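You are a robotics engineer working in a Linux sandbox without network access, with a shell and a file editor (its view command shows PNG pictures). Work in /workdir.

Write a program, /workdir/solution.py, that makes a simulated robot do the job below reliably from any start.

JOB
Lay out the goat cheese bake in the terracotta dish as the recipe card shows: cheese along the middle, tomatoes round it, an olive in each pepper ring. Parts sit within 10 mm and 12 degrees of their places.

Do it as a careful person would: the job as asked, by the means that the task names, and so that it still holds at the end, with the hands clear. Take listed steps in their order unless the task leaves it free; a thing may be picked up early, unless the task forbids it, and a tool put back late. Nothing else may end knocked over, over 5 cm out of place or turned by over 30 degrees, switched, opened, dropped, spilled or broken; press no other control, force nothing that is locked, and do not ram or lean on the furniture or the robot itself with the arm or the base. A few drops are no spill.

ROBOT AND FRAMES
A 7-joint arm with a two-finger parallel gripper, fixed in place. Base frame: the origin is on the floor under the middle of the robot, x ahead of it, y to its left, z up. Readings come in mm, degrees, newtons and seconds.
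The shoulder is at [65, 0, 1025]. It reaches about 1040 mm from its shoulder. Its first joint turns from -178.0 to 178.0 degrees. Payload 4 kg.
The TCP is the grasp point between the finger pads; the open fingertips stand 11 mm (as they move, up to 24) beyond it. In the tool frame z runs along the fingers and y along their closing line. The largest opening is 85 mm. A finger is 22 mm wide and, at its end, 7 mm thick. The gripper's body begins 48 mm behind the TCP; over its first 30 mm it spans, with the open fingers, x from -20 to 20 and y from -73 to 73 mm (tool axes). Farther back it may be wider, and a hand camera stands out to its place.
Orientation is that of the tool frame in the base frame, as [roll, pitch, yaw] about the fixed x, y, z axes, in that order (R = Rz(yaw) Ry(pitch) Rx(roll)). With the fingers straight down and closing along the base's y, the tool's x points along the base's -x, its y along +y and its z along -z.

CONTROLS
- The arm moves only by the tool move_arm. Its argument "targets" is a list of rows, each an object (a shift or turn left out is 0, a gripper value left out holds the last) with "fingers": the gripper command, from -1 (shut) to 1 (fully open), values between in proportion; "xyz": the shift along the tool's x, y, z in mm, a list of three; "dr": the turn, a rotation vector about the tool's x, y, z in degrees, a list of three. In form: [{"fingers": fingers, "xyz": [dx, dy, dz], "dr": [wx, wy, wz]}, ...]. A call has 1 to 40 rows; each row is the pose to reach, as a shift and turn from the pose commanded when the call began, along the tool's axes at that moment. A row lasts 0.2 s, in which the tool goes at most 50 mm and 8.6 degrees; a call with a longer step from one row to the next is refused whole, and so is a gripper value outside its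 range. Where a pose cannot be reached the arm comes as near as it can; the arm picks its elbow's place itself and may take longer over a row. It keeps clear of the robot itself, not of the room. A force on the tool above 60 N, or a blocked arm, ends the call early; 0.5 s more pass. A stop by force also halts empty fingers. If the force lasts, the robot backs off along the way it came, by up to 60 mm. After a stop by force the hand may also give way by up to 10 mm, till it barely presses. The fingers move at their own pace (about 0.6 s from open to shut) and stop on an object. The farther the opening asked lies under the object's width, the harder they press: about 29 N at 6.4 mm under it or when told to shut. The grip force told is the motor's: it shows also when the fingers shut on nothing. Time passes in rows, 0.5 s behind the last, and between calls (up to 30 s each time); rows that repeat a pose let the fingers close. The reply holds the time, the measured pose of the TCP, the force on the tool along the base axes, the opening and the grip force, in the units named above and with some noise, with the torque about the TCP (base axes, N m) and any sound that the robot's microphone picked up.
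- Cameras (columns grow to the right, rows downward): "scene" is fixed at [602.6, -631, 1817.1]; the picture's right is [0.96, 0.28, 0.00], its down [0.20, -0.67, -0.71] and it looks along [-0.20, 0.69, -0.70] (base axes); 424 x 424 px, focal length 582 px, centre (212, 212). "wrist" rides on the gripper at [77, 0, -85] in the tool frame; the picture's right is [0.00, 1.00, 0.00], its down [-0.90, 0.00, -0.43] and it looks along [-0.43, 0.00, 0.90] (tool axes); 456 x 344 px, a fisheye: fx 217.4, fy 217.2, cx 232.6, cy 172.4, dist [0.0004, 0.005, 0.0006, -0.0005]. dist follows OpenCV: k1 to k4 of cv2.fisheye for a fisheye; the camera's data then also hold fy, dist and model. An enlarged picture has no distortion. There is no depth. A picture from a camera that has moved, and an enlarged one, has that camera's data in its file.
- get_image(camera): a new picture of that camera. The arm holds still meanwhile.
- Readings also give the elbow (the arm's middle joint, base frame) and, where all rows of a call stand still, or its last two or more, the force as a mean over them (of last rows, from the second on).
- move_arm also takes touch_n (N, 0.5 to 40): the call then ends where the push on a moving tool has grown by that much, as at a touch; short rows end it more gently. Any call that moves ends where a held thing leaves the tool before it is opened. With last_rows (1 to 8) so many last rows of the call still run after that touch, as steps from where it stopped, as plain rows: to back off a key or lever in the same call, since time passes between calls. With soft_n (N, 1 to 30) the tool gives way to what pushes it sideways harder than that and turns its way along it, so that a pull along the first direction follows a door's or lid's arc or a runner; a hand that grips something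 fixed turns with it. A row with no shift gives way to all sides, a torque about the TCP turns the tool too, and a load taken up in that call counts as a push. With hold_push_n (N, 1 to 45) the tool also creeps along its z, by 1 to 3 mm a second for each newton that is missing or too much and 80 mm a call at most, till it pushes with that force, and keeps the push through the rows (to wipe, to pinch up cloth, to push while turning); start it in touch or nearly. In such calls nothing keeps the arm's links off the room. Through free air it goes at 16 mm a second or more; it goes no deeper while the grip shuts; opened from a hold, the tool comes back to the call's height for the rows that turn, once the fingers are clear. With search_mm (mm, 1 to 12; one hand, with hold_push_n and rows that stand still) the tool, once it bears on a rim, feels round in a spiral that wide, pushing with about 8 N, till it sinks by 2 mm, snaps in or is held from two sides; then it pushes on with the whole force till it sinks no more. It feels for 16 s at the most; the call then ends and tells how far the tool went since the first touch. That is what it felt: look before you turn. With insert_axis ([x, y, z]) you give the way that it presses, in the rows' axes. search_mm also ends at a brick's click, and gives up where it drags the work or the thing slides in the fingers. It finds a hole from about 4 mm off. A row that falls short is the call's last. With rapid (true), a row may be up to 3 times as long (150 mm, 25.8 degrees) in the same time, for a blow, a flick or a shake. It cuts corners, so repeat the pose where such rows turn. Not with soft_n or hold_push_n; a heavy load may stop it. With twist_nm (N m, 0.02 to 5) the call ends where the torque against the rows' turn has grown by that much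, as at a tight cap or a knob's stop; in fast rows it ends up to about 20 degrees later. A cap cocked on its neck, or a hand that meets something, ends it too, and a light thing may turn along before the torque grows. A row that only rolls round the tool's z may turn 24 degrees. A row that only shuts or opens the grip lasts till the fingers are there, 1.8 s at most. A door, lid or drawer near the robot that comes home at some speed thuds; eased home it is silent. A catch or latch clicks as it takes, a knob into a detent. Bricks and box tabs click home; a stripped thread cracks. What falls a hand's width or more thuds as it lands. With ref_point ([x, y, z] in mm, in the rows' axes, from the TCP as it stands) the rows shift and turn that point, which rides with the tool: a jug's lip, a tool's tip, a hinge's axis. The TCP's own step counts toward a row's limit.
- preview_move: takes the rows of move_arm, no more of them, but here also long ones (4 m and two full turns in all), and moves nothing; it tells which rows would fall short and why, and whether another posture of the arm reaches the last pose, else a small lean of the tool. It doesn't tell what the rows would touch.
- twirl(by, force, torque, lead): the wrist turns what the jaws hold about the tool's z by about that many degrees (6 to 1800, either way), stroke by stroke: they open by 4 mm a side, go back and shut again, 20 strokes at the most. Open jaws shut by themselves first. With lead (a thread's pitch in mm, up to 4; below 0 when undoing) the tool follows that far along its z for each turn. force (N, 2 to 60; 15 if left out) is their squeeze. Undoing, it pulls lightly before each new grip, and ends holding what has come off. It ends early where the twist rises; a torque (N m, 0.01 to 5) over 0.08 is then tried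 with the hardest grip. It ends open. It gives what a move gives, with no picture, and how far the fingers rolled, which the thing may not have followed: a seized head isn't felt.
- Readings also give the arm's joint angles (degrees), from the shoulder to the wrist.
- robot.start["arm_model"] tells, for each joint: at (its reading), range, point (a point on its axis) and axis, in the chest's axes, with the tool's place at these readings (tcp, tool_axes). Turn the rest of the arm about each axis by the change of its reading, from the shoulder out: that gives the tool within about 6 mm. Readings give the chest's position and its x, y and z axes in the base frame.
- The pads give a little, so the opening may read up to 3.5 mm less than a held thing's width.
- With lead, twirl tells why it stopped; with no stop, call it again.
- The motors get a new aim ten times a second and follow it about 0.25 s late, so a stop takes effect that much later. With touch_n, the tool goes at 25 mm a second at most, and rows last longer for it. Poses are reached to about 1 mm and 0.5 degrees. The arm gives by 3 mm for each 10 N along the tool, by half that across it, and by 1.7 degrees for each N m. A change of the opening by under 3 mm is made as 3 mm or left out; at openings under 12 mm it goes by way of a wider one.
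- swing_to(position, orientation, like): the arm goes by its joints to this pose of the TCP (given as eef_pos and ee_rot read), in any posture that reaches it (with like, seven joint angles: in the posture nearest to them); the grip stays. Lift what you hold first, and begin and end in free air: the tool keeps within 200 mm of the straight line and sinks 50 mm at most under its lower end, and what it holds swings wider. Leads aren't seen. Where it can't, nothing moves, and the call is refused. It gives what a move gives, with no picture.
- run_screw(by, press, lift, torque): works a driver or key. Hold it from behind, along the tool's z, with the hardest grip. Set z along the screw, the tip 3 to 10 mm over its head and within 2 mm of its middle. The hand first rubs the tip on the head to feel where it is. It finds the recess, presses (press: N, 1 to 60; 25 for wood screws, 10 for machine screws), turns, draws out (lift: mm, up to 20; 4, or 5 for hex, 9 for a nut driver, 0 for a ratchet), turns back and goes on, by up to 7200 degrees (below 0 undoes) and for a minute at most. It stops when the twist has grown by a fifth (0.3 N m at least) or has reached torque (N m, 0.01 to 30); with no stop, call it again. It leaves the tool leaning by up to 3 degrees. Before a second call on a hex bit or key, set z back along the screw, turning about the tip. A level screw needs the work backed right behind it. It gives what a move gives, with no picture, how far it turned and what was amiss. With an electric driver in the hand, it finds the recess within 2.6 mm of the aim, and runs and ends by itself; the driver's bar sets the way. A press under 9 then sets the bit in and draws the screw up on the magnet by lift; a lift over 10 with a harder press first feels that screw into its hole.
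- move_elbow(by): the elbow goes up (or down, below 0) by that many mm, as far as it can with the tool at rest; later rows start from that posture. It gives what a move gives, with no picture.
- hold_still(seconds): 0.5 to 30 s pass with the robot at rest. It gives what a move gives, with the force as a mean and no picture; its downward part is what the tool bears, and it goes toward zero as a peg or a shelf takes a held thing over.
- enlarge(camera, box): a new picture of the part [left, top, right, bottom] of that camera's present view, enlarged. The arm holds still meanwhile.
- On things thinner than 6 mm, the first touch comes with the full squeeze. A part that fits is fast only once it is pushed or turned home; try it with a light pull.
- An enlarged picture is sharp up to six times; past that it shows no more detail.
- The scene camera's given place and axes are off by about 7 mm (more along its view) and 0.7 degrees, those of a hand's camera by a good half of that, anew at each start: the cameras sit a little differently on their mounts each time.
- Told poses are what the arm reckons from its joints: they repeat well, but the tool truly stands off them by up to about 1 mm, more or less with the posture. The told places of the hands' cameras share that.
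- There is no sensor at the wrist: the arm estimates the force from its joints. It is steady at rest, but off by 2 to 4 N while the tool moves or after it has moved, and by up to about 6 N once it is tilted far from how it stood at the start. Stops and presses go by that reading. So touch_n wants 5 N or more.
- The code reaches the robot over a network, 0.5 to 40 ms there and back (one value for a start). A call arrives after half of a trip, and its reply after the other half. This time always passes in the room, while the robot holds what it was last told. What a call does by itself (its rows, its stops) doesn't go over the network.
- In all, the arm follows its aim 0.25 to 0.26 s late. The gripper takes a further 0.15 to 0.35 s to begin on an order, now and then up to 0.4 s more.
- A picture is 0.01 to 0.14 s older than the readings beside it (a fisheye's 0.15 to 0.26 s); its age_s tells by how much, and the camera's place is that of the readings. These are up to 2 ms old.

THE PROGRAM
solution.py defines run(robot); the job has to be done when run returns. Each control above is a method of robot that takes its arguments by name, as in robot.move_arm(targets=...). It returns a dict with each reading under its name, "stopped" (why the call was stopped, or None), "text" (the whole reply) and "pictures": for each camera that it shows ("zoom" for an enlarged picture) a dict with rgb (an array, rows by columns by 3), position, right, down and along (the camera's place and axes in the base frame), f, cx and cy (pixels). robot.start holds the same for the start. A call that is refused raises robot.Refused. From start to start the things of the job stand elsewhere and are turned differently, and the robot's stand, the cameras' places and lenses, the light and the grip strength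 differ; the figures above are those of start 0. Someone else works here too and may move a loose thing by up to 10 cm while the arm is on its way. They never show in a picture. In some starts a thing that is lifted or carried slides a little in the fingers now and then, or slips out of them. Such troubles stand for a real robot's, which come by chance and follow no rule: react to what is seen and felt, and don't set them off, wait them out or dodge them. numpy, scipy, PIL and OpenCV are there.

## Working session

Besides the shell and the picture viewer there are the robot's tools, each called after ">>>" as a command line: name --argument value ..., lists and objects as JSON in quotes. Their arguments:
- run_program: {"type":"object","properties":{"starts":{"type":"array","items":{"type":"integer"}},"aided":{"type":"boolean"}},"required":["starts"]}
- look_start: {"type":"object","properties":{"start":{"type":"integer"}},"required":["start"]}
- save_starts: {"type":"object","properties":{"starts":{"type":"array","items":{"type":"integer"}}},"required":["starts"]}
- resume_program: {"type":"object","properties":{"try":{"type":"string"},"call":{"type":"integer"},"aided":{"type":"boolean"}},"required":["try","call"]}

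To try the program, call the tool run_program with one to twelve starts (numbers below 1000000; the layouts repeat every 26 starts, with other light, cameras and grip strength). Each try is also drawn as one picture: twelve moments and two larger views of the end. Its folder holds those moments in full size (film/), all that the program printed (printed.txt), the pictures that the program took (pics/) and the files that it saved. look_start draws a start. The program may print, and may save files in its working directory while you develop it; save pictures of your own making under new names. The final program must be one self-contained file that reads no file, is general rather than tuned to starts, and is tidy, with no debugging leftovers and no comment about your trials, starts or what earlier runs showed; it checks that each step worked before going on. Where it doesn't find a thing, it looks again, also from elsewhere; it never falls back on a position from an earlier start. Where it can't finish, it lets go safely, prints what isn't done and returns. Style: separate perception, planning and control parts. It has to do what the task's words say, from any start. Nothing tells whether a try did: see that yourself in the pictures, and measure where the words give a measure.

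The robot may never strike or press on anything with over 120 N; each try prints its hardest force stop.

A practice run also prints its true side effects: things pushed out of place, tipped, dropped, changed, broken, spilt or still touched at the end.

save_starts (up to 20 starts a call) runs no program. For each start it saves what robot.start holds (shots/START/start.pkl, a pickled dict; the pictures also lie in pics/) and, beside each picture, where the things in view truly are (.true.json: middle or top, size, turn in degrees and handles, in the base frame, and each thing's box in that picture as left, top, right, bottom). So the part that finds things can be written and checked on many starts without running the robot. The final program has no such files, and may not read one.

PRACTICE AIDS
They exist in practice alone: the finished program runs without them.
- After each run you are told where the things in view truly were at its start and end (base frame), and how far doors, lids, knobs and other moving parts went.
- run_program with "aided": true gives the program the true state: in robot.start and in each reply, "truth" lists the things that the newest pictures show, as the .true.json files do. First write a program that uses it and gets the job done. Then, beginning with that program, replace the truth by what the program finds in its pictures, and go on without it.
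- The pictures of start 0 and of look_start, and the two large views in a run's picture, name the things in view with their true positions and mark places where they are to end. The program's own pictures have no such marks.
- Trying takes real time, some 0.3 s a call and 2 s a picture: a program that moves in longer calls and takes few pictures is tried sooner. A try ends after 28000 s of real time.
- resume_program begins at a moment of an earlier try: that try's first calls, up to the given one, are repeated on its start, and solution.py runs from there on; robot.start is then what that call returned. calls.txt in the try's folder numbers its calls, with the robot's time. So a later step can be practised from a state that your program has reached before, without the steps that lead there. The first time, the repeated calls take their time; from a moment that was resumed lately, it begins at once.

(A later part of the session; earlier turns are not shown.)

```bash
cd /workdir && ls runs | tail -150 | tr '\n' ' '; echo; ls dev; grep -n -i "open(\|pickle\|truth\|import \|start [0-9]\|trial\|debug" solution.py
```

```text
034_start19 034_start21 034_start22 034_start23 035_start17 036_start14 036_start17 036_start5 036_start6 037_start14 037_start15 038_start15 039_start14 039_start15 039_start17 039_start5 040_start14 040_start15 040_start17 040_start5 040_start6 041_start35 041_start36 041_start37 041_start38 042_start12 042_start17 042_start19 042_start21 042_start22 042_start23 043_start22 044_start19 045_start35 045_start39 045_start40 045_start41 045_start42 045_start43 045_start44 045_start45 045_start46 045_start47 045_start48 045_start49 046_start13 046_start3 046_start44 046_start8 047_start44 047_start45 047_start47 047_start48 047_start50 047_start51 047_start52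 047_start53 047_start54 047_start55 047_start56 047_start8 048_start17 048_start52 049_start52 050_start17 050_start52 051_start52 052_start0 052_start17 053_start52 054_start52 055_start52 056_start52 057_start52 058_start52 059_start14 059_start17 059_start3 060_start11 060_start3 061_start15 061_start2 061_start26 061_start7 062_start17 062_start52 063_start15 063_start17 063_start52 064_start13 064_start43 064_start47 065_start15 065_start52 066_start15 066_start52 067_start8 068_start44 068_start8 069_start50 070_start15 070_start17 070_start52 071_start52 072_start57 072_start58 072_start59 072_start60 072_start61 072_start62 073_start63 073_start64 073_start65 073_start66 073_start67 073_start68 073_start69 073_start70 073_start71 073_start72 073_start73 073_start74 074_start67 074_start71 075_start67 076_start41 077_start75 077_start76 077_start77 077_start78 077_start79 077_start80 077_start81 077_start82 077_start83 077_start84 077_start85 077_start86 078_start87 078_start88 078_start89 078_start90 078_start91 078_start92 078_start93 078_start94 078_start95 078_start96 078_start97 078_start98 
S.py
_card.py
build.py
cal.pkl
cal.py
cal0.py
cal1.py
cal2.pkl
cal3.py
cal4.py
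cal5.py
card.py
card2.py
card3.py
card4.py
card5.py
chk.py
chk2.py
collect_base.py
collect_run.py
data.py
e_roll.py
e_roll2.py
ed.py
exp1.py
exp10.py
exp11.py
exp12.py
exp13.py
exp14.py
exp15.py
exp16.py
exp17.py
exp18.py
exp19.py
exp2.py
exp20.py
exp21.py
exp22.py
exp23.py
exp24.py
exp25.py
exp26.py
exp27.py
exp28.py
exp29.py
exp3.py
exp30.py
exp31.py
exp32.py
exp33.py
exp34.py
exp35.py
exp36.py
exp4.py
exp5.py
exp6.py
exp7.py
exp8.py
exp9.py
exp_base.py
far.py
fault1.py
fault2.py
fd.pkl
fd.py
final_v10.py
final_v11.py
final_v9.py
grips.py
holds.py
lib.py
lint.py
mkcases.py
mont.py
olives.py
pic.py
pics2.py
r.py
r2.py
r3.py
rimp.py
rimv.py
rp.py
shape.py
shape3.py
shape4.py
shim.py
show.py
sol.py
spk.py
src_v1
src_v10
src_v11
src_v2
src_v3
src_v4
src_v5
src_v6
src_v7b
src_v7roll
src_v8
src_v9
stats.py
str.pkl
t_cal.py
t_can.py
t_corner.py
t_dbg.py
t_edge.py
t_find.py
t_fit.py
t_free.py
t_grip.py
t_grip2.py
t_hit.py
t_j7.py
t_k.py
t_map.py
t_moved.py
t_none.py
t_ol.py
t_ol2.py
t_ol3.py
t_ol4.py
t_oli.py
t_oli2.py
t_oli3.py
t_over.py
t_plan.py
t_push.py
t_push2.py
t_push3.py
t_push4.py
t_put.py
t_put2.py
t_reach.py
t_rect.py
t_ref.py
t_refit.py
t_right.py
t_ring.py
t_ring2.py
t_roll.py
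t_roll2.py
t_roll3.py
t_roll4.py
t_sc.py
t_sil.py
t_sil2.py
t_skin.py
t_slab.py
t_slide.py
t_stand.py
t_str.py
t_str2.py
t_str3.py
t_str4.py
t_str5.py
t_str6.py
t_str7.py
t_surv.py
t_tom.py
t_tom2.py
t_tom3.py
t_ts.py
t_views.py
t_width.py
t_width2.py
t_zone.py
tidy1.py
tile.py
tomfit.py
tomfit2.py
tomfit3.py
tomgrip.py
tr.py
trim.py
v_ch.py
v_fp.py
v_ol.py
6:from contextlib import suppress
7:from dataclasses import dataclass, replace
8:from functools import cache, cached_property
9:from itertools import pairwise, product
10:from operator import attrgetter, itemgetter
12:import cv2
13:import numpy as np
14:from scipy import ndimage
15:from scipy.interpolate import CubicSpline
16:from scipy.spatial.transform import Rotation
619:        def misses(trial):
620:            return np.concatenate([edges.misses(draw(trial)[0], aim(view, trial))
675:        def draw(trial):
676:            pose = posed(trial)
677:            return pose.outer(bumped(points, trial[6:])), tangents @ pose.axes.T
```

```bash
cd /workdir && cmp solution.py dev/final_v11.py && echo same; ls runs/078_start87; for d in runs/078_*; do echo "$d: $(tr '\n' '|' < $d/printed.txt | cut -c1-220)"; done; echo; head -3 runs/041_start35/calls.txt; for d in runs/041_* runs/069_* runs/070_* runs/071_* runs/074_* runs/075_* runs/076_*; do echo "$d: $(ls $d | tr '\n' ' ' | cut -c1-80) :: $(tail -2 $d/printed.txt | tr '\n' '|' | cut -c1-200)"; done
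```

```text
same
calls.txt
film
film.png
pics
printed.txt
solution.py
runs/078_start87: Trying again: stopped on the way: stopped in row 12: the held thing left the tool; the commanded pose is now the measured one.|The bake is laid out.|
runs/078_start88: Trying again: the olive has moved.|The bake is laid out.|
runs/078_start89: The bake is laid out.|
runs/078_start90: Trying again: stopped on the way: stopped in row 14: the held thing left the tool; the commanded pose is now the measured one.|The bake is laid out.|
runs/078_start91: The bake is laid out.|
runs/078_start92: Trying again: the fingers did not get hold of the cheese round.|Trying again: no cheese round lies where one was seen.|The bake is laid out.|
runs/078_start93: Trying again: the tomato has moved.|The bake is laid out.|
runs/078_start94: Trying again: the tomato has moved.|The bake is laid out.|
runs/078_start95: The bake is laid out.|
runs/078_start96: Trying again: the fingers did not get hold of the cheese round.|Trying again: the tomato slipped out.|The bake is laid out.|
runs/078_start97: The bake is laid out.|
runs/078_start98: Trying again: stopped on the way: stopped in row 17: the held thing left the tool; the commanded pose is now the measured one.|The bake is laid out.|

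1 3.5 s move_arm
2 8.0 s move_arm
3 10.6 s move_arm
runs/041_start35: calls.txt film film.png pics printed.txt solution.py  :: The bake is laid out.|
runs/041_start36: calls.txt film film.png pics printed.txt solution.py  :: The bake is laid out.|
runs/041_start37: calls.txt film film.png pics printed.txt solution.py  :: Trying again: the tomato has moved.|The bake is laid out.|
runs/041_start38: calls.txt film film.png pics printed.txt solution.py  :: Trying again: the cheese round slipped out.|The bake is laid out.|
runs/069_start50: calls.txt film film.png fits.pkl log.pkl pics printed.txt snap.pkl solution.py t :: Trying again: the tomato at (0, -61) in the dish is not there.|The bake is laid out.|
runs/070_start15: calls.txt film film.png fits.pkl log.pkl pics printed.txt snap.pkl solution.py t :: Trying again: the pepper ring slipped out.|The bake is laid out.|
runs/070_start17: calls.txt film film.png fits.pkl log.pkl pics printed.txt snap.pkl solution.py t :: The bake is laid out.|
runs/070_start52: calls.txt film film.png fits.pkl log.pkl pics printed.txt snap.pkl solution.py t :: The bake is laid out.|
runs/071_start52: calls.txt film film.png pics printed.txt solution.py trace.txt  :: 
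runs/074_start67: calls.txt film film.png fits.pkl log.pkl pics printed.txt snap.pkl solution.py t :: Trying again: the fingers did not get hold of the olive.|The bake is laid out.|
runs/074_start71: calls.txt film film.png fits.pkl log.pkl pics printed.txt snap.pkl solution.py t :: Trying again: the tomato has moved.|The bake is laid out.|
runs/075_start67: calls.txt film film.png fits.pkl log.pkl pics printed.txt snap.pkl solution.py t :: The bake is laid out.|
runs/076_start41: calls.txt film film.png fits.pkl log.pkl pics printed.txt snap.pkl solution.py t :: Not done: cheese round at (-60, 0) in the dish; cheese round at (0, 0) in the dish; cheese round at (60, 0) in the dish; tomato at (-74, 51) in the dish; tomato at (74, 51) in the dish; tomato at (0, 
```

```bash
cd /workdir && cut -c1-260 runs/076_start41/printed.txt; tail -3 runs/076_start41/calls.txt; diff dev/final_v10.py runs/076_start41/solution.py | tail -60; cmp solution.py runs/078_start98/solution.py && echo "final == last run"
```

```text
Not done: cheese round at (-60, 0) in the dish; cheese round at (0, 0) in the dish; cheese round at (60, 0) in the dish; tomato at (-74, 51) in the dish; tomato at (74, 51) in the dish; tomato at (0, 61) in the dish; tomato at (-74, -51) in the dish; tomato at
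146 260.0 s move_arm
147 261.7 s move_arm
148 261.7 s get_image
> _pt=plan_transfer;_pd=plan_detour
> def plan_transfer(*a,**k):
>     r=_pt(*a,**k)
>     if not _STATE.get('detour'): _say('plan_transfer',_plan(r,a[0],*a[2:]))
>     return r
> def plan_detour(part,spots,goals,ar):
>     _STATE['detour']=1;r=_pd(part,spots,goals,ar);_STATE['detour']=0;_say('plan_detour',len(spots),_plan(r,part,goals,ar));return r
> _init=Cook.__init__
> def _i(s,r): _STATE['cook']=s;_init(s,r)
> Cook.__init__=_i
> _fill=Cook.fill;_SNAP={}
> def _snap(c):
>     pp=lambda p:(p.kind,_fr(p.frame),p.score)
>     return dict(card=_fr(c.card),dish=_fr(c.dish),board=_fr(c.board),wood=c.wood,loose={k:[pp(p) for p in v] for k,v in c.loose.items()},placed={c.places.index(k):pp(p) for k,p in c.placed.items()},vacated=[pp(p) for p in c.vacated],mount=_fr(c.camera.mount),tries=list(c.tries.values()))
> def _restore(c,d):
>     fr=lambda f:f and Frame(*f);pp=lambda p:Part(p[0],fr(p[1]),p[2])
>     c.card,c.dish,c.board,c.wood=fr(d['card']),fr(d['dish']),fr(d['board']),d['wood'];c.camera.mount=fr(d['mount'])
>     c.loose={k:[pp(p) for p in v] for k,v in d['loose'].items()};c.placed={c.places[k]:pp(p) for k,p in d['placed'].items()};c.vacated=[pp(p) for p in d['vacated']]
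> def _resume(folder,call):
>     def prepare(c): _restore(c,_pickle.load(open('/workdir/runs/%s/snap.pkl'%folder,'rb'))[call])
>     Cook.prepare=prepare;_STATE['resume']=1
> def _f(s,place):
>     _say('==== FILL',place,'after call',s.robot.n);_SNAP[s.robot.n]=_snap(s)
>     try: _fill(s,place)
>     except Trouble as t: _say('TROUBLE',t);raise
>     _say('RESULT',place,np.round(place.error(s.placed[place].frame),1) if place in s.placed else None)
> Cook.fill=_f
> _run=run
> def run(robot):
>     np.set_printoptions(suppress=True);t0=_time.process_time()
>     rb=_Robot(robot)
>     if _STATE.get('resume'): rb.start=robot.get_image(camera='wrist')|robot.hold_still(seconds=.5)|{'pictures':robot.get_image(camera='wrist')['pictures']}
>     try: _run(rb)
>     finally:
>         if _STATE.get('truth'):
>             T=_STATE['truth']+robot.get_image(camera='scene')['truth'];T=list({(t['name'],*t['centre']):t for t in T}.values());d=[t for t in T if 'dish' in t['name']][-1];c=_STATE['cook']
>             D=Frame.level(*d['centre'][:2],TABLE_Z,c.dish.yaw+wrap(d['yaw']-c.dish.yaw,180));out=[];worst=[0,0]
>             for pl in recipe():
>                 g=D@pl.frame;t=min((t for t in T if _KIND.get(t['name'])==pl.kind),key=lambda t:spacing(t['centre'],g.origin));e=np.linalg.norm(g.origin-t['centre']);a=t['tilt'] if pl.kind in ROUND else abs(wrap(t['yaw']-g.yaw,180))
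>                 worst=[max(worst[0],e),max(worst[1],a)];out.append('%s%.0f/%.0f%s'%(pl.kind[0],e,a,'r%d'%t['tilt'] if t['tilt']>6 else ''))
>             _say('END worst %.1f %.1f :'%tuple(worst),*out)
>         _say('cpu',_time.process_time()-t0);c=_STATE['cook']
>         _pickle.dump(_SNAP,open('snap.pkl','wb'));_pickle.dump(_LOG,open('log.pkl','wb'));_pickle.dump(dict(fits=_FITS,plans=_PLANS,card=c.card and (c.card.origin,c.card.axes),wood=c.wood),open('fits.pkl','wb'))
> 
> 
> def _work(c):
>     c.prepare()
>     for kind in (CHEESE,TOMATO,RING):
>         try:
>             _say('==== FAR',kind)
>             part,nb=c.locate(kind)
>             far=[(f,0) for f in resting_frames(part,[np.array([965,110,740.])])]
>             plan=plan_transfer(part,reaching_grips(kind),far,c.around(nb))
>             if plan.cost==np.inf: continue
>             c.carry_out(plan,None)
>             _say('==== BACK',kind)
>             c.park(*c.locate(kind))
>             c.locate(kind)
>         except Trouble as t: _say('TROUBLE',t)
> Cook.work=_work
final == last run
```

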